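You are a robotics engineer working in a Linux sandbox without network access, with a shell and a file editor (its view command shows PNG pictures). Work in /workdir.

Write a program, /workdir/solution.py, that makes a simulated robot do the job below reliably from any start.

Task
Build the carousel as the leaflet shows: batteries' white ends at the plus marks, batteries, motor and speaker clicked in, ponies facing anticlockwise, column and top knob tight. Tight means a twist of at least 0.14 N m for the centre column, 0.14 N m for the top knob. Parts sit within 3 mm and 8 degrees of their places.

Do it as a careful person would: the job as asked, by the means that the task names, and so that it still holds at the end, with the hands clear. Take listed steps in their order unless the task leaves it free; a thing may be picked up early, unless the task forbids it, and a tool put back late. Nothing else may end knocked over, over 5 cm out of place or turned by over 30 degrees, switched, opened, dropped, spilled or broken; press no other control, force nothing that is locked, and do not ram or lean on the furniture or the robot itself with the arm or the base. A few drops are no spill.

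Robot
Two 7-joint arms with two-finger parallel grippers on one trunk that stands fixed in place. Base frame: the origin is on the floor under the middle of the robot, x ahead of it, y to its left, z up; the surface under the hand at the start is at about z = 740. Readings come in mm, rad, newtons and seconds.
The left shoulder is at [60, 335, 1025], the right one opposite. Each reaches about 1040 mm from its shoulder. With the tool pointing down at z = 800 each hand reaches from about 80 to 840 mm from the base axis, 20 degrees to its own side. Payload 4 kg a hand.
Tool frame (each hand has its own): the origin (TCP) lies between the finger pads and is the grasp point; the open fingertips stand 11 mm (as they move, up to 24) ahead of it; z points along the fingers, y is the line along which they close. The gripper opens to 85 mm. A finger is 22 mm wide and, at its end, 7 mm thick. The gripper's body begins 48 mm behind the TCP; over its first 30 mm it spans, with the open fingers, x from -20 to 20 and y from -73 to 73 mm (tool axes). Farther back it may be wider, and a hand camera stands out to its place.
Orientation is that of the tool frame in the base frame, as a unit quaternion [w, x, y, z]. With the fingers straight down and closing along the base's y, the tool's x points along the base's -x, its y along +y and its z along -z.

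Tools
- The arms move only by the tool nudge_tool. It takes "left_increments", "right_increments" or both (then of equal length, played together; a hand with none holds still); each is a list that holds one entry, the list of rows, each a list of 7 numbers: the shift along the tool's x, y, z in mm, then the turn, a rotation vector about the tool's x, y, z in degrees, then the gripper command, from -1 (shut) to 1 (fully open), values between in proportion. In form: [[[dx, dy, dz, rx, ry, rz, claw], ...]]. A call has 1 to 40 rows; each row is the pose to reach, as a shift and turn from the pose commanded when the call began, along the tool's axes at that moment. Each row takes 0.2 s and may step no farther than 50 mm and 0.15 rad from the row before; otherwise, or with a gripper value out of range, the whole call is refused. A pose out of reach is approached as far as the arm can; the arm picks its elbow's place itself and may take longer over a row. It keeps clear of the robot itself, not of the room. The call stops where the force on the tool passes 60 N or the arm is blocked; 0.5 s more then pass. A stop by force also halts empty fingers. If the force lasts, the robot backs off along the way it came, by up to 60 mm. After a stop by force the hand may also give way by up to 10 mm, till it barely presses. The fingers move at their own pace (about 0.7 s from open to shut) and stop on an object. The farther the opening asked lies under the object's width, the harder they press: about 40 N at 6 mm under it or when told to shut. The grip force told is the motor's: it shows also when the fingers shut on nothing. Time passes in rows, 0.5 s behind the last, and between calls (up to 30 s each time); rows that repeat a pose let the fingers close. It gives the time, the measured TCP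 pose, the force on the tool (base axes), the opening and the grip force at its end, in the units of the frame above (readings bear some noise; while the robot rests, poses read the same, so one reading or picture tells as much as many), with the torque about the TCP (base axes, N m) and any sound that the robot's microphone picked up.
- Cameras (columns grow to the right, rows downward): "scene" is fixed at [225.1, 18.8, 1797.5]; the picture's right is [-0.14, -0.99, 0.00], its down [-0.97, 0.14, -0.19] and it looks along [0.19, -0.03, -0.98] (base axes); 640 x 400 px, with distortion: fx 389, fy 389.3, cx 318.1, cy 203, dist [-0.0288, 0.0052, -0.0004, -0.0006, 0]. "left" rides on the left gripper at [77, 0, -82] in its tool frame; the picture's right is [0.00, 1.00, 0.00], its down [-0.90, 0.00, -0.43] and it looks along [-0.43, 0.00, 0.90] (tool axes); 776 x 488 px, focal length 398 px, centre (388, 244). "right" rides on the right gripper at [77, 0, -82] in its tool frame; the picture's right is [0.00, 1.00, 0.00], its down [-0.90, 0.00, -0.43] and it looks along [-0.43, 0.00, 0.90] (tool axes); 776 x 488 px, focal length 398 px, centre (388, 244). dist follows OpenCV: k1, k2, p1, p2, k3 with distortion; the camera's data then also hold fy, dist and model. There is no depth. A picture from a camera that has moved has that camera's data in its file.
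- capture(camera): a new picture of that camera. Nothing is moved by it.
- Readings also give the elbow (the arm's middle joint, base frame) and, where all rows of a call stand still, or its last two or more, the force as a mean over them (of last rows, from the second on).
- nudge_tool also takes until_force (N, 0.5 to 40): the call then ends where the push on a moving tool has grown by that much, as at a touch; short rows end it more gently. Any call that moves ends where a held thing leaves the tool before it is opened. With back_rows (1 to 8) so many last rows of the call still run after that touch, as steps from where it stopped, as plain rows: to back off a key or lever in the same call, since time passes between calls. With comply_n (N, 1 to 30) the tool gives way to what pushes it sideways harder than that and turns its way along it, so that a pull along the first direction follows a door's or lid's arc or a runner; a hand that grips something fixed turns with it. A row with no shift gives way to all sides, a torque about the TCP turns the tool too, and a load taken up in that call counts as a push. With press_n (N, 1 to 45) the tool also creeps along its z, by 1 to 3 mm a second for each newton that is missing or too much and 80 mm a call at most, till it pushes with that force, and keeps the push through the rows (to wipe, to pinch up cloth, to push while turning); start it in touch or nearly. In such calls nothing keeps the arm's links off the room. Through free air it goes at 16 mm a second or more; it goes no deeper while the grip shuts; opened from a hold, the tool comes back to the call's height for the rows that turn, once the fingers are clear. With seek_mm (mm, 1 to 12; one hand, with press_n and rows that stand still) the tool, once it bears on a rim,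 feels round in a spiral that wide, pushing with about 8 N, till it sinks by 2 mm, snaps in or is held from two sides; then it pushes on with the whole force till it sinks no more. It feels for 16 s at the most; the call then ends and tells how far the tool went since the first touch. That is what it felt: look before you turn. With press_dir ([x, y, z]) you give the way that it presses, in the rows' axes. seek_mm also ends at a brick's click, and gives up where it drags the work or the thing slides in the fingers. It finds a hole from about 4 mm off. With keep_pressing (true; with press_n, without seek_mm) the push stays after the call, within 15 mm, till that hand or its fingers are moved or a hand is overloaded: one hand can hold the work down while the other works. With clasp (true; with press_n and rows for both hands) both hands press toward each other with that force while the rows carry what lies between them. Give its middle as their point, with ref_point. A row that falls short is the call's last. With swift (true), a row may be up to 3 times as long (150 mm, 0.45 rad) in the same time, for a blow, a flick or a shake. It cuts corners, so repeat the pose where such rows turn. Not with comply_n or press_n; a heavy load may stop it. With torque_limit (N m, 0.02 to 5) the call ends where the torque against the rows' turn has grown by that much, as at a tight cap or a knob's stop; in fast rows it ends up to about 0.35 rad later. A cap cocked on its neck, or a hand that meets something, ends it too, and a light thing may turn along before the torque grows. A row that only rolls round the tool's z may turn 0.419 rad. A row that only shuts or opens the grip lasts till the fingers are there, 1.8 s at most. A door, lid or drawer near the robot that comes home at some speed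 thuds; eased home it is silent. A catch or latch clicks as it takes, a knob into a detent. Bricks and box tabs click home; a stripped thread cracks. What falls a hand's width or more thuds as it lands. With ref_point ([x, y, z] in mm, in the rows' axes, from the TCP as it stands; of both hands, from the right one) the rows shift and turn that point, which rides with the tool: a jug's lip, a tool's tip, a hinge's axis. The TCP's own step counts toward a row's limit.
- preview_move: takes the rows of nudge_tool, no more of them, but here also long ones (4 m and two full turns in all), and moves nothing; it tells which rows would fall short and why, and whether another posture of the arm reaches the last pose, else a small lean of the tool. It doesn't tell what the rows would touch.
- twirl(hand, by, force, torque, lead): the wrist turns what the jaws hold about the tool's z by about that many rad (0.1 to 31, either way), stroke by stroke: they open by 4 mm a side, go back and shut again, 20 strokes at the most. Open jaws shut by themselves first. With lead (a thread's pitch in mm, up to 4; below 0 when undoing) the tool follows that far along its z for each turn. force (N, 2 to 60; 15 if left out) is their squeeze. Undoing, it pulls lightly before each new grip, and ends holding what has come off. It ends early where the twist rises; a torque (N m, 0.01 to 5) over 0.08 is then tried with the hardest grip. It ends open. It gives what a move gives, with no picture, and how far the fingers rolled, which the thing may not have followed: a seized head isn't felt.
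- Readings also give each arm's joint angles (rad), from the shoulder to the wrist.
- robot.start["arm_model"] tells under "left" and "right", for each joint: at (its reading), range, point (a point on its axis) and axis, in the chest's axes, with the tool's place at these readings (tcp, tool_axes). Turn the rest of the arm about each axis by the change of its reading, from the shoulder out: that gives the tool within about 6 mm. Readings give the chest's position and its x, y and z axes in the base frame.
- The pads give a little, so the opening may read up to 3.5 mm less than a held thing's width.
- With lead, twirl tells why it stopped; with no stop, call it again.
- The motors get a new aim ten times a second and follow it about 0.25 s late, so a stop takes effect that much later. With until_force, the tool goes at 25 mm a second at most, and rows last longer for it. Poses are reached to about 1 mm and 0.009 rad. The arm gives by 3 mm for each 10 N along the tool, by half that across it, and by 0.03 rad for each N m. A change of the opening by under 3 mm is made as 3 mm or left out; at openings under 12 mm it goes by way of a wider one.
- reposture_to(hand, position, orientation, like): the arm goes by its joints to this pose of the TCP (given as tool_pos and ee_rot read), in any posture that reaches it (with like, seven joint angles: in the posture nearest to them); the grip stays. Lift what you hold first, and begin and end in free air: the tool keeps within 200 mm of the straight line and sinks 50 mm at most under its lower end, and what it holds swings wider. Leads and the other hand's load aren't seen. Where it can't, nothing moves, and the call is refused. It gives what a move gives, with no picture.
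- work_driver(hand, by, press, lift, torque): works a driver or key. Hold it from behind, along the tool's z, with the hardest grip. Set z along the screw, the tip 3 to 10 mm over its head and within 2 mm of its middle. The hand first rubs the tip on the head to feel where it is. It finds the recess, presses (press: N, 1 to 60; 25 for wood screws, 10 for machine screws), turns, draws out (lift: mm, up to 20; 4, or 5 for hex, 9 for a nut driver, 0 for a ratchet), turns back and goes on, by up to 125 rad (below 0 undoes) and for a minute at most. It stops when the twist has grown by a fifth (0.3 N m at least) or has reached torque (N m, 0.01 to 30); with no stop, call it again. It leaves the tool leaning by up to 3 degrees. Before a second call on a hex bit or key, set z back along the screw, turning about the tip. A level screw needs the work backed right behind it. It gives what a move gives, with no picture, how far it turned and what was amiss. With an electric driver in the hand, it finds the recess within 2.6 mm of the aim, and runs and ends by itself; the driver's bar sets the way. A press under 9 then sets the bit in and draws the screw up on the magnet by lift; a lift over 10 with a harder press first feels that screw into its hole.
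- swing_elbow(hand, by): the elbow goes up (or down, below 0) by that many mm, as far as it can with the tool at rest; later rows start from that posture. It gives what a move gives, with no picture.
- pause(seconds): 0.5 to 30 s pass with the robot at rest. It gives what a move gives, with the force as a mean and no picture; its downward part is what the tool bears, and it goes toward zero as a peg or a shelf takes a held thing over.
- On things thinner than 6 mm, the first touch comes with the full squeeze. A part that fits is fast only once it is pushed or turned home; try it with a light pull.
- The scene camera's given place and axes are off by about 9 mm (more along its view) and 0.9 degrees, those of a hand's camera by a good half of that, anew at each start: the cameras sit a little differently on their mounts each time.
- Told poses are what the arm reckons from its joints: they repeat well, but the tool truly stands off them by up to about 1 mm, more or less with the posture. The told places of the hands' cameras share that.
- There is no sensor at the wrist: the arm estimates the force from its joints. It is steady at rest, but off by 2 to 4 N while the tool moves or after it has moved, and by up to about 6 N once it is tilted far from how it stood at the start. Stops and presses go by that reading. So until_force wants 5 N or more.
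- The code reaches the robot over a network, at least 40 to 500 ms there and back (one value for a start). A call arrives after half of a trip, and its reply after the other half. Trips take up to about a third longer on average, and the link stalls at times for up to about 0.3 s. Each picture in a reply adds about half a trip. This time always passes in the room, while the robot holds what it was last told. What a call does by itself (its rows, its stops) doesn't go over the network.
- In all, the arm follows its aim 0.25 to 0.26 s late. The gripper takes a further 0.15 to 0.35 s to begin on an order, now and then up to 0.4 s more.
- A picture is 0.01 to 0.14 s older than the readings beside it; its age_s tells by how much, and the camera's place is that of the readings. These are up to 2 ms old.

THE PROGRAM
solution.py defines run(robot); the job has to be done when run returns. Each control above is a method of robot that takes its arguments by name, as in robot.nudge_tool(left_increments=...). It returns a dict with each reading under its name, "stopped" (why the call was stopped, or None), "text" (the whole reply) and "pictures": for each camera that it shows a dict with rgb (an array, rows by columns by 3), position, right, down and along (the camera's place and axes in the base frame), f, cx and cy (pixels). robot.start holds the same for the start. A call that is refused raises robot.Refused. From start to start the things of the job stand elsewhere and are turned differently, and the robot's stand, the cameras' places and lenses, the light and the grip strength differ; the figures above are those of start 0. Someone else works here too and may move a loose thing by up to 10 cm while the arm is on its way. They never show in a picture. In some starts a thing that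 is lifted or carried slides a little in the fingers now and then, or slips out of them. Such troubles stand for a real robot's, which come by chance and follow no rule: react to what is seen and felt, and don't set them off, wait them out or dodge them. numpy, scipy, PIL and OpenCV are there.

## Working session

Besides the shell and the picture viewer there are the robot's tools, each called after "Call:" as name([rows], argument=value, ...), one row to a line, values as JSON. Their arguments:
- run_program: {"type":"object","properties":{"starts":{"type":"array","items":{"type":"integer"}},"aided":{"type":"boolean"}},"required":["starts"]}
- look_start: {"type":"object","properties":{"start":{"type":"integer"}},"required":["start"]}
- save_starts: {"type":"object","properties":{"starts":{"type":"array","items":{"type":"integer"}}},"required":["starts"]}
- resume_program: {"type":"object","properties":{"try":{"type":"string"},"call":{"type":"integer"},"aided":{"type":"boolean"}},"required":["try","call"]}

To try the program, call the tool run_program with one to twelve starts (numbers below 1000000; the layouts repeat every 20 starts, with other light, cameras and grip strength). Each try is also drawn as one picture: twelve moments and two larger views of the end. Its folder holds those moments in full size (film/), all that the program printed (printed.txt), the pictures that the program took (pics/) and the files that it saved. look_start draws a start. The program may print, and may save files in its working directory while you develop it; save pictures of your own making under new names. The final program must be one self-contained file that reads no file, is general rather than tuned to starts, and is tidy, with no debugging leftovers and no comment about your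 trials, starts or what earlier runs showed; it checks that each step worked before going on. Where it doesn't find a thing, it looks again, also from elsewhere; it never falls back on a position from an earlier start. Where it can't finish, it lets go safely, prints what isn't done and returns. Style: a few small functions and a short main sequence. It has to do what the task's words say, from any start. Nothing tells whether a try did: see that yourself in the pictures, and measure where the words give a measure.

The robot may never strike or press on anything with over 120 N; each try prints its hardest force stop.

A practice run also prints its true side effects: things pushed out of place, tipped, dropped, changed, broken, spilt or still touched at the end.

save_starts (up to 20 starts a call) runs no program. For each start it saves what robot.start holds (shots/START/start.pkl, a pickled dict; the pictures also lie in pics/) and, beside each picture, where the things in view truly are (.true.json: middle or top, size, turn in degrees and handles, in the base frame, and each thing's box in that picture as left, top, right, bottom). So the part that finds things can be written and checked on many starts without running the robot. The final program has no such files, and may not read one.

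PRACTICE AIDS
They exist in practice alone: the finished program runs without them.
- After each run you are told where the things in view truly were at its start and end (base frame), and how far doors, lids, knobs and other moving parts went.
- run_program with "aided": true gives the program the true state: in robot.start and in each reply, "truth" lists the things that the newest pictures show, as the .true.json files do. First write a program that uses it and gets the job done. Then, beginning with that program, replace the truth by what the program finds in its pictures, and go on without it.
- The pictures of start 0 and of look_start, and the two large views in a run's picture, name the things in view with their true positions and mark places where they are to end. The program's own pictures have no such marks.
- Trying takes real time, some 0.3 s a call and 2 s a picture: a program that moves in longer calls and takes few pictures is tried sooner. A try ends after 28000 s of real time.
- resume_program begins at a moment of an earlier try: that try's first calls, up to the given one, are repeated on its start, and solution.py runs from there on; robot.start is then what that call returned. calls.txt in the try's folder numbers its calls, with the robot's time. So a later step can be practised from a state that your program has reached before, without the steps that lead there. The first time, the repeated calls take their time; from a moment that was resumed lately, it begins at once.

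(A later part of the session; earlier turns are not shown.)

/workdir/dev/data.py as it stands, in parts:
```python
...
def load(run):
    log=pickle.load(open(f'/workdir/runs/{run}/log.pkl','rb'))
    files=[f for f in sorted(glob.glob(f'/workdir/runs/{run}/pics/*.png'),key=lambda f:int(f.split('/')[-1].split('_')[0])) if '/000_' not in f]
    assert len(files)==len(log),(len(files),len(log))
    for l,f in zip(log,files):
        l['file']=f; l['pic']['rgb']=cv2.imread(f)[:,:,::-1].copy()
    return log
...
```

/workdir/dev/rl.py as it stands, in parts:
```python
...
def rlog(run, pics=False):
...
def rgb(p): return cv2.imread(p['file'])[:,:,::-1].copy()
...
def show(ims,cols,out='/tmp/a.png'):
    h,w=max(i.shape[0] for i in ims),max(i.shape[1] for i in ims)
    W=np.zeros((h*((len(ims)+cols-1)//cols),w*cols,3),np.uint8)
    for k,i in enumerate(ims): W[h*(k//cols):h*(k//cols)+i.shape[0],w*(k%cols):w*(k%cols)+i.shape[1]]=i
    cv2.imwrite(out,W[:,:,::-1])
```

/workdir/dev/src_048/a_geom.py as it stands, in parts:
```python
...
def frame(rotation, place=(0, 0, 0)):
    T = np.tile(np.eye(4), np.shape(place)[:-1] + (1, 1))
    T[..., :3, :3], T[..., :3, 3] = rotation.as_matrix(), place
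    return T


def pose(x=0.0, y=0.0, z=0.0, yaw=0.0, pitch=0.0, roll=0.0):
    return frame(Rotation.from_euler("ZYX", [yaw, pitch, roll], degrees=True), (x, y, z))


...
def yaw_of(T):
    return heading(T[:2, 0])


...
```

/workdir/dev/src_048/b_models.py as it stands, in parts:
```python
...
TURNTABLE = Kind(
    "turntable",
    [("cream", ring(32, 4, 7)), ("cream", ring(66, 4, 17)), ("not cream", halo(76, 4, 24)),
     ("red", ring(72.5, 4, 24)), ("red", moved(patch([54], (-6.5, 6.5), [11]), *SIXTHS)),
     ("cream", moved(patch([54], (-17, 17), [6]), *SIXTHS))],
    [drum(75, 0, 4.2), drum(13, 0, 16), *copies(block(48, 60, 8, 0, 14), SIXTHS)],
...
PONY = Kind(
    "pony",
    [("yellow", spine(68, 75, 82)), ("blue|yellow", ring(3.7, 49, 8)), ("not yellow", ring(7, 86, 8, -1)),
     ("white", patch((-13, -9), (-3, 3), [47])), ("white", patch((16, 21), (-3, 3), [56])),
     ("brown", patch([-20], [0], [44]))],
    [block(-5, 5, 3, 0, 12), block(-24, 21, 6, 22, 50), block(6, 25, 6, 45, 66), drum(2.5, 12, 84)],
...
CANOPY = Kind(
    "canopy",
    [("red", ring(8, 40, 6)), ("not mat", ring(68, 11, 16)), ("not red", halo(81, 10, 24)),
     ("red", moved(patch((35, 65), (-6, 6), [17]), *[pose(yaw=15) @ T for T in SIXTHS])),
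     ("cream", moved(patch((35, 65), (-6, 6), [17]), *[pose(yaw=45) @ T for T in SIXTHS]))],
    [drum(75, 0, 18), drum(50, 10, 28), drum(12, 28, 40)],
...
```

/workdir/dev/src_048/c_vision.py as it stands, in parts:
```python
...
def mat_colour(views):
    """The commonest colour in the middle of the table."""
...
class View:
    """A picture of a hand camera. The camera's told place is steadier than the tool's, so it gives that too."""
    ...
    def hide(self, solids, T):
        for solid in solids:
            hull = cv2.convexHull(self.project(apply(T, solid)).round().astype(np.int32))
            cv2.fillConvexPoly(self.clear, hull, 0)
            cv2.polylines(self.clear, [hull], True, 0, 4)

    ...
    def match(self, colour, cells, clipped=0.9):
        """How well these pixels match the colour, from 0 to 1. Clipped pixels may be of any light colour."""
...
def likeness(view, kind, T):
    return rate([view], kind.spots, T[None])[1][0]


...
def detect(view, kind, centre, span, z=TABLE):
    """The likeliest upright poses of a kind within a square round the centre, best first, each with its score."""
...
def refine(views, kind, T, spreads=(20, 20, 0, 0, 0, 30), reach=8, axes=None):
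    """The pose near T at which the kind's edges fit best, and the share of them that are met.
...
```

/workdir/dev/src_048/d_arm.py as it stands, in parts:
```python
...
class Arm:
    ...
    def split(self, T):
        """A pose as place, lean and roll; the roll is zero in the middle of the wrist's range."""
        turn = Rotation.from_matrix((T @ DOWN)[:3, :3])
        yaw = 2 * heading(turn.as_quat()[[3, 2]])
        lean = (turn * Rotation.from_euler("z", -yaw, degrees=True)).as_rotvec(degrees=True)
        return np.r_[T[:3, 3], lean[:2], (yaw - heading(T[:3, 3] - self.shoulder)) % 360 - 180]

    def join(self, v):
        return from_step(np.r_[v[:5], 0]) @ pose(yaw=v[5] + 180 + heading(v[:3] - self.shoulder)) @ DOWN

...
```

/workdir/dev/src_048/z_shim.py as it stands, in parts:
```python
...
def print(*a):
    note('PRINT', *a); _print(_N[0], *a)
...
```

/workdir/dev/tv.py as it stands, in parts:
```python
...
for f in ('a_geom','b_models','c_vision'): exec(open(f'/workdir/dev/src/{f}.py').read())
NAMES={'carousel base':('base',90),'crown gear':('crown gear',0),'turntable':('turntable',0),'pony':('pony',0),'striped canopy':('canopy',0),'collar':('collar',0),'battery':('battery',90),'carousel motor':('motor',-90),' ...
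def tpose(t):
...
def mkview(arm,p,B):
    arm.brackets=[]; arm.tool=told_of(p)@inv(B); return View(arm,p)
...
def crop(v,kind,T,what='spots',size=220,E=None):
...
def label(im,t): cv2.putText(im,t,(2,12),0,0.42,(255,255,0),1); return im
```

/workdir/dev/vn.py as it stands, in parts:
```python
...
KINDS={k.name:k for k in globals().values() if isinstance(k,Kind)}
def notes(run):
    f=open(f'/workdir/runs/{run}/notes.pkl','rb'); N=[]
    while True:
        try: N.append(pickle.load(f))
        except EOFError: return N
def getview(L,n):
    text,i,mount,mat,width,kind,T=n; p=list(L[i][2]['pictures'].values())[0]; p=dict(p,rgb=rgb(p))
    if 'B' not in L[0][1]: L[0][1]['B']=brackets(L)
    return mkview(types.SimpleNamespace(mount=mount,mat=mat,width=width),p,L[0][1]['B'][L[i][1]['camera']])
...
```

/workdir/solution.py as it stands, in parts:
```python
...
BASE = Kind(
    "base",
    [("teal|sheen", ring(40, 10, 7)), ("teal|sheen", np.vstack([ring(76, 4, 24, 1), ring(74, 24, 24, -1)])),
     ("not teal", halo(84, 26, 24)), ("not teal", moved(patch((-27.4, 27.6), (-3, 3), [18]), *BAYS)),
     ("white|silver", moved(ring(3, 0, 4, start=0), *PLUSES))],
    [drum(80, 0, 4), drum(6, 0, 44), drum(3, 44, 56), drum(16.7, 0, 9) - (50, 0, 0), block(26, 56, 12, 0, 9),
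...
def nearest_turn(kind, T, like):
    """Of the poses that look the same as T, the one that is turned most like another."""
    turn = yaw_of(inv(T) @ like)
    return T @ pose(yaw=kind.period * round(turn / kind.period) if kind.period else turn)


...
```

```bash
cd /workdir/dev; cat rl.py; cat lib0.py | head -40; ls ../runs | tail -40 | tr '\n' ' '; cat ../runs/049_start213/pics/359_left.json; python - <<'E'
import glob,re,collections,numpy as np
d=collections.defaultdict(list)
for f in sorted(glob.glob('/workdir/runs/0[34]*/notes.txt')):
    for l in open(f):
        m=re.match(r'\s*(\d+) sight (base|turntable|canopy) ([\d.]+) ([\d.]+) \[(.*)\]',l)
        if m: d[m[2]].append((float(m[3]),float(m[4]),f.split('/')[-2],int(m[1]),m[5]))
for k,v in d.items():
    ok=[x for x in v if x[1]>0.45]
    print(k,len(v),len(ok),'like',np.percentile([x[0] for x in ok],[0,1,5,25,50]),'share',np.percentile([x[1] for x in ok],[0,1,5,25,50]))
    for x in sorted(ok)[:8]: print('   L',x)
    for x in sorted(ok,key=lambda x:x[1])[:8]: print('   S',x)
    for x in sorted(ok,key=lambda x:-abs(float(x[4].split()[-1])))[:10]: print('   Y',x)
E
```

```text
import pickle, glob, numpy as np, cv2, os
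np.set_printoptions(precision=2,suppress=True,linewidth=200)
def rlog(run, pics=False):
    L=[]; f=open(f'/workdir/runs/{run}/log.pkl','rb')
    while True:
        try: L.append(pickle.load(f))
        except EOFError: break
    files=sorted(glob.glob(f'/workdir/runs/{run}/pics/*.png'),key=lambda f:int(f.split('/')[-1].split('_')[0]))
    rest=[x for x in files if '/000_' not in x]
    for i,(n,kw,r) in enumerate(L):
        if not isinstance(r,dict): continue
        for c,p in r['pictures'].items():
            p['file']=f'/workdir/runs/{run}/pics/000_{c}.png' if i==0 else (rest.pop(0) if rest else None)
            if pics: p['rgb']=rgb(p)
    return L
def rgb(p): return cv2.imread(p['file'])[:,:,::-1].copy()
def extra(r): return [l for l in r['text'].split('\n') if not l.startswith(('t:','left_','right_','chest')) and 'allow a turn' not in l] if isinstance(r,dict) else r
def show(ims,cols,out='/tmp/a.png'):
    h,w=max(i.shape[0] for i in ims),max(i.shape[1] for i in ims)
    W=np.zeros((h*((len(ims)+cols-1)//cols),w*cols,3),np.uint8)
    for k,i in enumerate(ims): W[h*(k//cols):h*(k//cols)+i.shape[0],w*(k%cols):w*(k%cols)+i.shape[1]]=i
    cv2.imwrite(out,W[:,:,::-1])
import numpy as np, cv2, pickle, json
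from scipy.spatial.transform import Rotation as Rot

def quat(q): return Rot.from_quat([q[1], q[2], q[3], q[0]]).as_matrix()
def Rz(d): return Rot.from_euler('z', d, degrees=True).as_matrix()
def Ry(d): return Rot.from_euler('y', d, degrees=True).as_matrix()
def Rx(d): return Rot.from_euler('x', d, degrees=True).as_matrix()
DOWN = np.diag([-1., 1., -1.])
def down(yaw=0, pitch=0): return Rz(yaw) @ Ry(pitch) @ DOWN
CAM = np.array([77., 0, -82]); CAMZ = np.array([-0.428, 0, 0.9038])

class Arm:
    def __init__(s, robot, name):
        s.robot, s.name = robot, name
        s.last = robot.start
        s.sync(); s.claw = s.width/42.5-1 if s.width < 84 else 1
    def sync(s):
        s.p = s.pos.copy(); s.R = s.rot.copy()
    @property
    def pos(s): return np.array(s.last[s.name+'_tool_pos'], float)
    @property
    def rot(s): return quat(s.last[s.name+'_ee_rot'])
    @property
    def width(s): return s.last[s.name+'_grip_width']
    @property
    def force(s): return np.array(s.last[s.name+'_contact_force'], float)
    def rows(s, rows, **kw):
        s.last = s.robot.nudge_tool(**{s.name+'_increments': [[[float(v) for v in r] for r in rows]]}, **kw)
        return s.last
    def move(s, p=None, R=None, w=None, step=40, hold=0, **kw):
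        p = s.p if p is None else np.array(p, float); R = s.R if R is None else R
        s.p, s.R = p, R
        if w is not None: s.claw = float(np.clip(w/42.5-1, -1, 1))
        while True:
            d = s.rot.T @ (p - s.pos); rv = Rot.from_matrix(s.rot.T @ R).as_rotvec()
            n = int(max(1, np.ceil(np.linalg.norm(d)/step), np.ceil(np.linalg.norm(rv)/0.14)))
            m = min(n, 40-hold)
            rows = [[*(d*k/n), *np.degrees(rv*k/n), s.claw] for k in range(1, m+1)]
            rows += [rows[-1]]*hold
            r = s.rows(rows, **kw)
032_start64 032_start67 032_start71 033_start61 034_start67 035_start62 036_start71 037_start64 038_start65 038_start74 038_start76 038_start77 038_start78 038_start79 039_start74 040_start62 041_start200 041_start201 041_start202 041_start203 041_start204 041_start206 042_start201 043_start201 044_start105 045_start105 046_start201 047_start201 048_start105 048_start201 048_start203 048_start207 048_start208 048_start209 049_start210 049_start211 049_start212 049_start213 049_start214 049_start215 {"position": [539.7, 89.6, 973.5], "right": [-0.5135, 0.8581, -0.0026], "down": [0.7742, 0.4646, 0.4299], "along": [0.3701, 0.2187, -0.9029], "f": 398.5, "cx": 388.0, "cy": 244.0, "age_s": 0.022}base 502 481 like [0.14  0.188 0.31  0.47  0.54 ] share [0.48 0.52 0.58 0.7  0.78]
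   L (0.14, 0.52, '038_start65', 85, ' 0.02 -0.23  0.    0.    0.   -0.48')
   L (0.16, 0.61, '048_start105', 86, '-1.53 -0.92  0.    0.    0.   -0.41')
   L (0.17, 0.6, '030_start105', 147, '-0.46 -0.27  0.    0.    0.   -0.56')
   L (0.18, 0.57, '030_start105', 152, '-1.02  0.04  0.    0.    0.   -0.3 ')
   L (0.18, 0.67, '048_start208', 127, '-0.49 -0.81  0.    0.    0.    0.34')
   L (0.19, 0.62, '048_start105', 91, '-0.1   0.11  0.    0.    0.    0.11')
   L (0.2, 0.62, '048_start208', 108, '-0.91  0.37  0.    0.    0.    0.19')
   L (0.21, 0.64, '038_start79', 97, ' 0.02 -0.1   0.    0.    0.    0.16')
   S (0.72, 0.48, '038_start76', 63, '0.97 2.11 0.   0.   0.   0.25')
   S (0.48, 0.48, '038_start78', 72, '-0.28 -0.77  0.    0.    0.   -1.18')
   S (0.53, 0.51, '038_start76', 127, ' 0.98 -0.56  0.    0.    0.   -1.12')
   S (0.58, 0.51, '038_start77', 118, '-0.64  0.35  0.    0.    0.   -0.  ')
   S (0.53, 0.52, '032_start71', 147, ' 0.73  0.31  0.    0.    0.   -0.03')
   S (0.14, 0.52, '038_start65', 85, ' 0.02 -0.23  0.    0.    0.   -0.48')
   S (0.62, 0.52, '038_start76', 134, '-0.13  0.13  0.    0.    0.   -0.01')
   S (0.54, 0.53, '038_start77', 107, ' 1.42 -0.18  0.    0.    0.    0.43')
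   Y (0.72, 0.9, '032_start61', 327, '14.19 18.28  0.    0.    0.   -3.98')
   Y (0.6, 0.87, '036_start71', 355, '-6.95 -9.97  0.    0.    0.   -3.66')
   Y (0.74, 0.87, '032_start61', 108, ' 1.37  6.04  0.    0.    0.   -2.06')
   Y (0.74, 0.88, '032_start64', 218, ' 1.14  7.27  0.    0.    0.   -1.93')
   Y (0.72, 0.87, '032_start64', 161, ' 1.93  6.29  0.    0.    0.   -1.91')
   Y (0.41, 0.75, '030_start49', 111, ' 0.63 -1.12  0.    0.    0.   -1.88')
   Y (0.71, 0.83, '031_start71', 87, '0.85 0.5  0.   0.   0.   1.84')
   Y (0.66, 0.78, '031_start71', 278, '-0.73 -0.11  0.    0.    0.   -1.8 ')
   Y (0.67, 0.86, '031_start71', 43, '-2.74  0.92  0.    0.    0.   -1.77')
   Y (0.73, 0.8, '031_start71', 304, '0.52 0.5  0.   0.   0.   1.77')
turntable 477 468 like [0.11   0.14   0.2935 0.45   0.56  ] share [0.49 0.59 0.7  0.81 0.86]
   L (0.11, 0.7, '030_start40', 355, ' 0.13  0.09  0.    0.    0.   -0.05')
   L (0.13, 0.89, '031_start64', 805, '0.28 0.01 0.   0.   0.   0.06')
   L (0.14, 0.61, '030_start57', 310, ' 0.    0.04  0.    0.    0.   -0.97')
   L (0.14, 0.62, '048_start209', 336, ' 0.4  -0.08  0.    0.    0.    0.64')
   L (0.14, 0.77, '048_start105', 333, '-0.1  -0.09  0.    0.    0.    0.01')
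   L (0.14, 0.82, '031_start67', 841, '-6.03  1.    0.    0.    0.   -3.54')
   L (0.15, 0.64, '030_start59', 375, ' 0.08 -0.13  0.    0.    0.   -1.45')
   L (0.19, 0.73, '030_start105', 379, ' 0.18  0.36  0.    0.    0.   -0.19')
   S (0.43, 0.49, '048_start207', 441, ' 0.26 -0.13  0.    0.    0.   -0.39')
   S (0.27, 0.51, '048_start207', 448, '0.22 0.73 0.   0.   0.   2.9 ')
   S (0.89, 0.56, '037_start64', 76, ' 0.15 -0.26  0.    0.    0.   -0.07')
   S (0.86, 0.58, '037_start64', 98, '0.04 0.11 0.   0.   0.   0.28')
   S (0.83, 0.59, '037_start64', 54, '0.01 0.05 0.   0.   0.   0.32')
   S (0.87, 0.59, '037_start64', 120, '-0.01 -0.    0.    0.    0.   -0.66')
   S (0.9, 0.6, '037_start64', 32, ' 0.29  0.19  0.    0.    0.   -0.31')
   S (0.14, 0.61, '030_start57', 310, ' 0.    0.04  0.    0.    0.   -0.97')
   Y (0.75, 0.88, '048_start105', 230, ' 0.33  0.31  0.    0.    0.   -5.53')
   Y (0.62, 0.87, '040_start62', 94, ' 1.9  -1.37  0.    0.    0.   -5.32')
   Y (0.3, 0.83, '030_start105', 258, ' 1.17  2.9   0.    0.    0.   -4.69')
   Y (0.57, 0.92, '048_start105', 241, ' 0.33  1.59  0.    0.    0.   -3.7 ')
   Y (0.14, 0.82, '031_start67', 841, '-6.03  1.    0.    0.    0.   -3.54')
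   Y (0.34, 0.88, '030_start105', 269, '-1.08  0.33  0.    0.    0.   -3.29')
   Y (0.53, 0.9, '031_start61', 947, '-3.64  2.12  0.    0.    0.    3.14')
   Y (0.26, 0.76, '030_start105', 386, '-0.44  0.06  0.    0.    0.    2.95')
   Y (0.27, 0.51, '048_start207', 448, '0.22 0.73 0.   0.   0.   2.9 ')
   Y (0.87, 0.9, '030_start105', 274, ' 0.32  0.07  0.    0.    0.   -2.45')
canopy 134 134 like [0.24   0.5133 0.5665 0.68   0.72  ] share [0.77   0.7833 0.8465 0.8925 0.93  ]
   L (0.24, 0.95, '030_start49', 473, '-2.41  0.46  0.    0.    0.   -0.54')
   L (0.51, 0.87, '031_start67', 1081, '-0.15 -0.3   0.    0.    0.    0.02')
   L (0.52, 0.87, '031_start67', 1086, '-0.05  0.36  0.    0.    0.    0.01')
   L (0.54, 0.86, '030_start59', 421, ' 0.17  0.28  0.    0.    0.   -0.03')
   L (0.55, 0.9, '032_start40', 845, ' 0.17  0.27  0.    0.    0.   -0.  ')
   L (0.56, 0.93, '032_start40', 889, ' 0.08  0.12  0.    0.    0.   -0.  ')
   L (0.56, 0.95, '030_start48', 389, ' 0.06  0.21  0.    0.    0.   -0.01')
   L (0.57, 0.84, '038_start78', 398, ' 0.14  0.2   0.    0.    0.   -0.1 ')
   S (0.6, 0.77, '038_start74', 870, '-0.5   0.99  0.    0.    0.   -0.85')
   S (0.62, 0.78, '030_start59', 404, ' 0.88 -0.47  0.    0.    0.    0.23')
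   S (0.83, 0.79, '038_start78', 382, '-0.28 -0.66  0.    0.    0.    0.03')
   S (0.88, 0.81, '031_start63', 1039, '-0.05 -0.11  0.    0.    0.   -0.  ')
   S (0.89, 0.82, '048_start207', 479, '-0.08 -0.52  0.    0.    0.   -0.32')
   S (0.57, 0.84, '038_start78', 398, ' 0.14  0.2   0.    0.    0.   -0.1 ')
   S (0.66, 0.84, '048_start105', 362, ' 0.01 -0.53  0.    0.    0.   -0.17')
   S (0.7, 0.85, '038_start74', 920, '-0.14  0.12  0.    0.    0.   -1.38')
   Y (0.71, 0.96, '048_start207', 561, '  1.15   4.26   0.     0.     0.   -11.19')
   Y (0.68, 0.93, '038_start65', 394, '-0.29  0.75  0.    0.    0.   -6.84')
   Y (0.7, 0.92, '048_start201', 517, '-0.43 -0.46  0.    0.    0.   -6.27')
   Y (0.67, 0.9, '030_start59', 486, '-0.8   0.62  0.    0.    0.   -4.83')
   Y (0.71, 0.94, '048_start209', 449, ' 1.03 -0.27  0.    0.    0.   -4.1 ')
   Y (0.97, 0.96, '030_start49', 369, '-1.31  1.49  0.    0.    0.    1.96')
   Y (0.69, 0.96, '048_start105', 448, '-0.04 -1.16  0.    0.    0.   -1.74')
   Y (0.71, 0.95, '038_start79', 435, '-1.28 -0.48  0.    0.    0.   -1.63')
   Y (0.98, 0.95, '048_start105', 338, ' 0.39 -0.02  0.    0.    0.   -1.45')
   Y (0.7, 0.85, '038_start74', 920, '-0.14  0.12  0.    0.    0.   -1.38')
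```

```bash
cd /workdir/dev; cat > off.py <<'E'
import json,glob,sys
from rl import *
def note(*a,**k): pass
for _n in ('a_geom','b_models','c_vision','d_arm','e_bench','f_job'): exec(open(f'/workdir/dev/src/{_n}.py').read())
BR=frame(Rotation.from_matrix(np.array([[0,1,0],[-0.9038,0,-0.428],[-0.428,0,0.9038]]).T),(77,0,-82))
class FA:
    def __init__(s): s.brackets=[]; s.mount=np.eye(4); s.mat=None; s.width=80
def pic(run,n):
    f=glob.glob(f'/workdir/runs/{run}/pics/{n:03d}_*.png')[0]
    return dict(json.load(open(f[:-4]+'.json')),rgb=rgb(f)), f.split('_')[-1][:-4]
_A={}
def fview(run,n,width=80):
    p,side=pic(run,n)
    def mk(a,p):
        a.tool=frame(Rotation.from_matrix(np.array([p['right'],p['down'],p['along']]).T),p['position'])@inv(BR); return View(a,p)
    if (run,side) not in _A:
        a=_A[run,side]=FA()
        ns=[int(f.split('/')[-1].split('_')[0]) for f in sorted(glob.glob(f'/workdir/runs/{run}/pics/*_{side}.png'))][1:6]
        a.mat=mat_colour([mk(a,pic(run,k)[0]) for k in ns])
    a=_A[run,side]; a.width=width
    return mk(a,p)
E
cat > t213.py <<'E'
from off import *
run='049_start213'
for n,w in ((300,80),(312,21),(348,80),(359,5),(367,80),(400,5),(638,5),(664,80),(712,80)):
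    v=fview(run,n,w)
    h=detect(v,TURNTABLE,(554,114),40,770)
    if not h: print(n,'none'); continue
    s,T=h[0]; T,share=refine([v],TURNTABLE,T)
    out=[]
    for a in range(-30,30,5):
        U,sh=refine([v],TURNTABLE,T@pose(yaw=a)); out.append(f'{a}:{yaw_of(inv(T)@U):.0f}/{sh:.2f}/{likeness(v,TURNTABLE,U):.2f}')
    print(n,round(s,2),T[:2,3],round(yaw_of(T)%60,1),round(share,2),' '.join(out))
for n,w in ((728,80),(760,22),(806,80)):
    v=fview(run,n,w); s,T=detect(v,CANOPY,(554,114),40,852)[0]; T,share=refine([v],CANOPY,T); print(n,T[:2,3],yaw_of(T)%60,share)
E
python t213.py; sed -n 275,306p ../runs/049_start213/calls.txt | awk '{printf "%s@%s ",$1,$2}'
```

```text
275@653.8 276@660.5 277@662.2 278@669.9 279@671.3 280@680.4 281@682.4 282@690.1 283@691.6 284@700.2 285@701.9 286@709.7 287@711.0 288@718.9 289@720.6 290@728.2 291@729.5 292@737.8 293@739.7 294@747.4 295@748.9 296@756.0 297@757.5 298@759.2 299@766.3 300@767.6 301@769.0 302@770.7 303@772.8 304@773.7 305@775.7 306@775.9 Traceback (most recent call last):
  File "/workdir/dev/t213.py", line 4, in <module>
    v=fview(run,n,w)
  File "/workdir/dev/off.py", line 13, in fview
    p,side=pic(run,n)
           ~~~^^^^^^^
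  File "/workdir/dev/off.py", line 10, in pic
    return dict(json.load(open(f[:-4]+'.json')),rgb=rgb(f)), f.split('_')[-1][:-4]
                                                    ~~~^^^
  File "/workdir/dev/rl.py", line 16, in rgb
    def rgb(p): return cv2.imread(p['file'])[:,:,::-1].copy()
                                  ~^^^^^^^^
TypeError: string indices must be integers, not 'str'
```

```bash
cd /workdir/dev; sed -i "s/rgb=rgb(f))/rgb=rgb({'file':f}))/" off.py; python t213.py
```

```text
300 0.72 [552.45 120.03] 23.2 0.89 -30:-24/0.65/0.13 -25:-21/0.65/0.13 -20:-16/0.67/0.29 -15:-16/0.68/0.36 -10:-9/0.77/0.20 -5:0/0.89/0.68 0:0/0.89/0.68 5:-0/0.89/0.68 10:5/0.82/0.25 15:17/0.68/0.23 20:17/0.68/0.23 25:23/0.66/0.13
312 0.41 [546.6  119.67] 20.3 0.25 -30:-29/0.22/0.10 -25:-23/0.22/0.10 -20:-17/0.22/0.14 -15:-15/0.25/0.22 -10:-10/0.26/0.20 -5:-3/0.29/0.23 0:-1/0.29/0.31 5:3/0.29/0.30 10:6/0.27/0.30 15:13/0.25/0.23 20:18/0.24/0.22 25:19/0.24/0.20
348 0.57 [552.92 113.22] 3.1 0.42 -30:-25/0.32/0.10 -25:-25/0.32/0.10 -20:-18/0.35/0.18 -15:-11/0.37/0.27 -10:-7/0.38/0.27 -5:-3/0.40/0.38 0:-0/0.41/0.35 5:1/0.42/0.38 10:8/0.38/0.27 15:11/0.36/0.33 20:17/0.33/0.19 25:35/0.32/0.10
359 0.79 [557.29 111.25] 2.2 0.72 -30:-28/0.54/0.18 -25:-26/0.54/0.16 -20:-16/0.56/0.34 -15:-15/0.57/0.36 -10:-11/0.59/0.26 -5:-3/0.71/0.27 0:-0/0.72/0.69 5:3/0.71/0.31 10:12/0.60/0.34 15:15/0.59/0.45 20:22/0.53/0.16 25:28/0.53/0.16
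367 0.78 [557.26 111.27] 2.1 0.71 -30:-58/0.70/0.65 -25:-25/0.49/0.12 -20:-14/0.54/0.43 -15:-14/0.54/0.43 -10:-14/0.54/0.43 -5:-2/0.67/0.60 0:0/0.71/0.75 5:2/0.69/0.68 10:12/0.59/0.36 15:13/0.58/0.44 20:16/0.56/0.29 25:23/0.51/0.13
400 0.41 [556.18 117.48] 1.8 0.58 -30:-33/0.41/0.11 -25:-22/0.42/0.09 -20:-18/0.42/0.11 -15:-15/0.42/0.29 -10:-9/0.49/0.12 -5:-3/0.56/0.12 0:-0/0.58/0.36 5:2/0.57/0.32 10:9/0.46/0.10 15:16/0.43/0.13 20:17/0.42/0.12 25:25/0.40/0.10
638 0.29 [549.92 116.18] 4.1 0.3 -30:-30/0.21/0.09 -25:-26/0.22/0.09 -20:-23/0.21/0.08 -15:-14/0.23/0.13 -10:-11/0.26/0.17 -5:-3/0.28/0.24 0:0/0.30/0.23 5:3/0.29/0.16 10:9/0.28/0.16 15:14/0.27/0.13 20:20/0.23/0.08 25:26/0.21/0.07
664 0.12 [556.8  129.39] 33.9 0.17 -30:-30/0.13/0.03 -25:-26/0.14/0.04 -20:-19/0.14/0.07 -15:-15/0.15/0.08 -10:-9/0.13/0.06 -5:-2/0.14/0.11 0:0/0.16/0.08 5:2/0.15/0.06 10:11/0.15/0.05 15:16/0.16/0.03 20:20/0.16/0.03 25:27/0.16/0.04
712 0.35 [554.4  116.64] 1.6 0.61 -30:-27/0.47/0.09 -25:-27/0.47/0.09 -20:-19/0.45/0.08 -15:-13/0.49/0.22 -10:-7/0.53/0.11 -5:-2/0.58/0.24 0:-0/0.61/0.35 5:2/0.59/0.30 10:6/0.54/0.13 15:17/0.46/0.11 20:17/0.45/0.11 25:23/0.47/0.08
728 [553.72 115.72] 31.125957073790705 0.8819199799605744
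760 [555.02 116.76] 33.64829923032047 0.19612517630952164
806 [553.12 115.03] 30.31300130219668 0.60233439514239
```

```bash
cd /workdir/dev; cat > t_spin.py <<'E'
from rl import *
import sys
os.makedirs('/tmp/fake'+sys.argv[1],exist_ok=True); os.chdir('/tmp/fake'+sys.argv[1])
exec(compile(open(f'/workdir/runs/{sys.argv[1]}/solution.py').read(),'sol','exec'))
L=rlog(sys.argv[1])
class Replay:
    class Refused(Exception): pass
    def __init__(s): s.start=L[0][2]; s.i=0
    def __getattr__(s,name):
        def call(**kw):
            s.i+=1; n,k,r=L[s.i]; assert n==name,(s.i,n,name)
            if isinstance(r,str): raise s.Refused(r)
            return dict(r,pictures={c:dict(p,rgb=rgb(p)) for c,p in r['pictures'].items()}) if n=='capture' else r
        return call
_note=note
out=open(f'/tmp/spin_{sys.argv[1]}.txt','w')
def note(*a,view=None,kind=None,T=None):
    if a[0]=='sight' and kind in (BASE,TURNTABLE) and a[3]>0.45:
        fits=[refine([view],kind,T@pose(yaw=y)) for y in (range(6,60,6) if kind is TURNTABLE else (-24,-16,-8,8,16,24))]
        d=[yaw_of(inv(T)@nearest_turn(kind,U,T)) for U,_ in fits]
        far=[(s,y) for (U,s),y in zip(fits,d) if abs(y)>1.5] or [(0,0)]
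        out.write(f'{sys.argv[1]} {_N[0]} {kind.name} {a[3]:.2f} {max(far)[0]-a[3]:.3f} {max(far)[1]:.1f} back {sum(abs(y)<1.5 for y in d)} like {a[2]:.2f}\n'); out.flush()
try: run(Replay())
except (AssertionError,IndexError) as e: _print('diverged',e)
E
rm -f /tmp/spin_*; (for r in 048_start105 048_start207 048_start209 038_start76 038_start65; do timeout 280 python t_spin.py $r >/dev/null; done) & (for r in 048_start201 048_start208 038_start77 038_start78 038_start79; do timeout 280 python t_spin.py $r > /dev/null; done) & sleep 420; cat /tmp/spin_* | wc -l; for k in base turntable; do grep -h $k /tmp/spin_* | sort -k5 -g -r | head -12; done
```

```text
88
048_start105 86 base 0.61 -0.154 -14.2 back 0 like 0.16
048_start105 91 base 0.62 -0.160 9.0 back 0 like 0.19
048_start208 127 base 0.67 -0.173 17.0 back 0 like 0.18
048_start201 100 base 0.59 -0.193 5.4 back 0 like 0.37
048_start105 99 base 0.72 -0.199 -3.6 back 1 like 0.44
048_start201 170 base 0.71 -0.220 5.7 back 0 like 0.65
048_start201 177 base 0.72 -0.221 5.5 back 0 like 0.65
048_start105 134 base 0.61 -0.224 5.5 back 0 like 0.55
048_start105 162 base 0.72 -0.226 -4.2 back 0 like 0.48
048_start207 91 base 0.61 -0.227 5.9 back 0 like 0.52
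048_start105 155 base 0.76 -0.233 -4.3 back 0 like 0.58
048_start208 108 base 0.62 -0.234 7.2 back 0 like 0.20
048_start105 230 turntable 0.88 0.064 -2.4 back 1 like 0.75
048_start105 309 turntable 0.78 0.034 -2.8 back 0 like 0.47
048_start201 332 turntable 0.79 0.019 1.8 back 0 like 0.50
048_start105 282 turntable 0.87 0.011 1.9 back 0 like 0.54
048_start105 265 turntable 0.90 0.009 1.9 back 0 like 0.71
048_start105 335 turntable 0.78 0.005 -7.3 back 1 like 0.26
048_start201 339 turntable 0.80 0.001 1.9 back 0 like 0.43
048_start105 316 turntable 0.77 0.001 -3.4 back 0 like 0.37
048_start207 208 turntable 0.86 0.000 -2.6 back 0 like 0.90
048_start201 350 turntable 0.77 0.000 3.3 back 0 like 0.42
048_start207 215 turntable 0.90 -0.006 2.3 back 0 like 0.83
048_start201 288 turntable 0.93 -0.010 1.9 back 0 like 0.69
```

```bash
pkill -f t_spin.py; sleep 1; pkill -f t_spin.py; sleep 1; for i in 1 2 3 4 5; do pkill -f t_spin.py; sleep 0.5; done; cd /workdir/dev; cat vn.py; python - <<'E'
from rl import *
L=rlog('048_start105')
print([t for t in L[309][2]['truth'] if t.get('name','').startswith(('turn','pony','centre'))][:3])
E
```

```text
# vn.py run [regex] : crops of the noted fits
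from tv import *
import re
KINDS={k.name:k for k in globals().values() if isinstance(k,Kind)}
def notes(run):
    f=open(f'/workdir/runs/{run}/notes.pkl','rb'); N=[]
    while True:
        try: N.append(pickle.load(f))
        except EOFError: return N
def getview(L,n):
    text,i,mount,mat,width,kind,T=n; p=list(L[i][2]['pictures'].values())[0]; p=dict(p,rgb=rgb(p))
    if 'B' not in L[0][1]: L[0][1]['B']=brackets(L)
    return mkview(types.SimpleNamespace(mount=mount,mat=mat,width=width),p,L[0][1]['B'][L[i][1]['camera']])
if __name__=='__main__':
    ims=[]; size=int(os.environ.get('S',250))
    for run in sys.argv[1].split(','):
        L=rlog(run)
        for n in notes(run):
            if re.search(sys.argv[2] if len(sys.argv)>2 else '',n[0]):
                ims.append(label(crop(getview(L,n),KINDS[n[5]],n[6],os.environ.get('W','edges'),size),n[0][:30]))
    show(ims[:36],1500//size)
[{'name': 'turntable', 'centre': [596.0, 105.0, 778.0], 'size': [150.0, 150.0, 16.0], 'yaw': 24.0, 'tilt': 0, 'foot_top_z': [770.0, 786.0]}, {'name': 'pony', 'centre': [645.0, 128.0, 816.0], 'size': [48.0, 12.0, 84.0], 'yaw': 116.0, 'tilt': 0, 'foot_top_z': [774.0, 858.0]}, {'name': 'pony', 'centre': [602.0, 159.0, 816.0], 'size': [48.0, 12.0, 84.0], 'yaw': 176.0, 'tilt': 0, 'foot_top_z': [774.0, 858.0]}]
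```

```bash
cd /workdir/dev; pgrep -fa t_spin; cat tv.py | head -30; cat > mk_tt.py <<'E'
from vn import *
import sys
D=[]
for f in sorted(glob.glob('/workdir/runs/0*/notes.pkl')):
    run=f.split('/')[-2]
    if run[:3] not in ('030','038','048'): continue
    L=rlog(run)
    for n in notes(run):
        m=re.match(r'\s*(\d+) sight turntable ([\d.]+) ([\d.]+)',n[0])
        if not m or float(m[3])<0.45: continue
        tr=L[n[1]][2].get('truth') or []
        tt=[t for t in tr if t['name']=='turntable']
        if not tt: continue
        tt=tt[0]; v=getview(L,n); k=0
        for t in tr:
            if norm(np.subtract(t['centre'],tt['centre'])[:2])<75 and t['centre'][2]>800 and t['name'] in ('pony','centre column'):
                kind=KINDS[t['name']]; k+=kind is PONY
                v.hide(kind.solids,pose(*t['centre'][:2],t['foot_top_z'][1]-kind.height,t['yaw']))
        p=list(L[n[1]][2]['pictures'].values())[0]
        D.append(dict(run=run,i=n[1],p=p,mount=n[2],mat=n[3],clear=np.packbits(v.clear),T=n[6],true=tt,k=k))
pickle.dump(D,open('/tmp/tt.pkl','wb')); print(len(D))
E
OMP_NUM_THREADS=1 timeout 500 python mk_tt.py
```

```text
from rl import *
import json, time, sys, types
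for f in ('a_geom','b_models','c_vision'): exec(open(f'/workdir/dev/src/{f}.py').read())
NAMES={'carousel base':('base',90),'crown gear':('crown gear',0),'turntable':('turntable',0),'pony':('pony',0),'striped canopy':('canopy',0),'collar':('collar',0),'battery':('battery',90),'carousel motor':('motor',-90),'speaker':('speaker',0),'centre column':('centre column',0),'top knob':('top knob',0)}
def tpose(t):
    n,o=NAMES[t['name']]; T=pose(t['centre'][0],t['centre'][1],t['foot_top_z'][0],t['yaw']+o)
    return n,(T@pose(-6.45) if n=='motor' else T)
def told_of(p): return frame(Rotation.from_matrix(np.array([p['right'],p['down'],p['along']]).T),p['position'])
def brackets(L):
    B={'left':[],'right':[]}
    for n,kw,r in L:
        if not isinstance(r,dict): continue
        if 'left_tool_pos' in r: last=r
        for s,p in r['pictures'].items():
            if s in B: B[s].append(to_step(inv(frame(Rotation.from_quat(np.roll(last[s+'_ee_rot'],-1)),last[s+'_tool_pos']))@told_of(p)))
    return {s:from_step(np.mean(b,0)) for s,b in B.items()}
def mkview(arm,p,B):
    arm.brackets=[]; arm.tool=told_of(p)@inv(B); return View(arm,p)
def views_of(run):
    L=rlog(run); arms={s:types.SimpleNamespace(side=s,mount=np.eye(4),width=85,mat=None) for s in ('left','right')}; V=[]; truth=[]; B=brackets(L)
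    for i,(n,kw,r) in enumerate(L):
        if not isinstance(r,dict): continue
        for s in arms:
            if s+'_grip_width' in r: arms[s].width=r[s+'_grip_width']
        for t in r.get('truth',[]) if i<40 else []:
            if t['name'] in NAMES:
                k,T=tpose(t)
                if not any(k==k2 and apart(T,T2)<3 for k2,T2 in truth): truth.append((k,T))
        if n=='capture' and kw['camera']!='scene':
            p=r['pictures'][kw['camera']]; p['rgb']=rgb(p); v=mkview(arms[kw['camera']],p,B[kw['camera']]); v.i=i; V.append(v)
302
```

```bash
cd /workdir/dev; sed -n 30,70p tv.py; cat > t_tt.py <<'E'
from tv import *
D=pickle.load(open('/tmp/tt.pkl','rb'))
def tview(d):
    a=types.SimpleNamespace(mount=d['mount'],mat=d['mat'],width=80)
    v=mkview(a,dict(d['p'],rgb=rgb(d['p'])),np.eye(4)); v.clear=np.unpackbits(d['clear']).reshape(v.clear.shape); return v
def err(d,T): return (yaw_of(T)-d['true']['yaw']+30)%60-30
if __name__=='__main__':
    e=np.array([err(d,d['T']) for d in D]); k=np.array([d['k'] for d in D])
    for j in range(7): print(j,(k==j).sum(),e[k==j].mean().round(2),e[k==j].std().round(2),abs(e[k==j]).max().round(1))
    bad=np.argsort(-abs(e))[:12]
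    print([(D[i]['run'],D[i]['i'],D[i]['k'],e[i].round(1)) for i in bad])
    show([label(crop(tview(D[i]),TURNTABLE,D[i]['T'],'edges',500),f"{D[i]['run']} {D[i]['i']} {e[i]:.1f}") for i in bad[:9]],3)
E
python t_tt.py
```

```text
            p=r['pictures'][kw['camera']]; p['rgb']=rgb(p); v=mkview(arms[kw['camera']],p,B[kw['camera']]); v.i=i; V.append(v)
    for s,a in arms.items(): a.mat=mat_colour([v for v in V if v.arm is a][:6])
    return V,truth,arms
def crop(v,kind,T,what='spots',size=220,E=None):
    P=v.project(apply(T,np.vstack(kind.solids))); c=(P.min(0)+P.max(0))/2; half=(P.max(0)-P.min(0)).max()*0.62+4; sc=size/2/half
    im=cv2.warpAffine(v.rgb,np.array([[sc,0,-(c[0]-half)*sc],[0,sc,-(c[1]-half)*sc]]),(size,size),flags=cv2.INTER_CUBIC); im=np.clip(im*1.2,0,255).astype(np.uint8)
    groups=kind.spots if what=='spots' else [('e',kind.edges)] if what=='edges' else []
    for col,S in groups:
        S=moved(S,T)
        if what=='spots': Q=v.project(S[:,:3])[v.faces(T[:3,3],S[:,6:9])]
        else: Q=outline(v,S)[0]; Q=Q[v.faces(S[:,:3],S[:,6:9])&(v.clear[v.cells(Q)]>0)]
        for q in Q: cv2.circle(im,tuple(int(round(u)) for u in (q-c+half)*sc),1,(0,255,0) if col.startswith('not') else (255,0,255),-1)
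    return im
def label(im,t): cv2.putText(im,t,(2,12),0,0.42,(255,255,0),1); return im
0 59 0.21 0.98 5.7
1 38 0.08 0.67 2.5
2 37 0.16 0.48 1.5
3 37 0.13 0.49 1.5
4 36 0.12 0.51 1.3
5 39 0.1 0.51 1.3
6 56 0.36 1.06 3.1
[('030_start105', 258, 0, np.float64(5.7)), ('038_start65', 305, 6, np.float64(3.1)), ('048_start207', 448, 6, np.float64(2.9)), ('030_start105', 386, 6, np.float64(2.8)), ('030_start105', 388, 6, np.float64(2.8)), ('048_start105', 230, 0, np.float64(2.5)), ('030_start105', 269, 1, np.float64(2.5)), ('030_start49', 363, 6, np.float64(2.4)), ('038_start65', 302, 6, np.float64(2.4)), ('048_start105', 335, 6, np.float64(2.2)), ('030_start49', 144, 0, np.float64(1.6)), ('030_start49', 287, 3, np.float64(1.5))]
```

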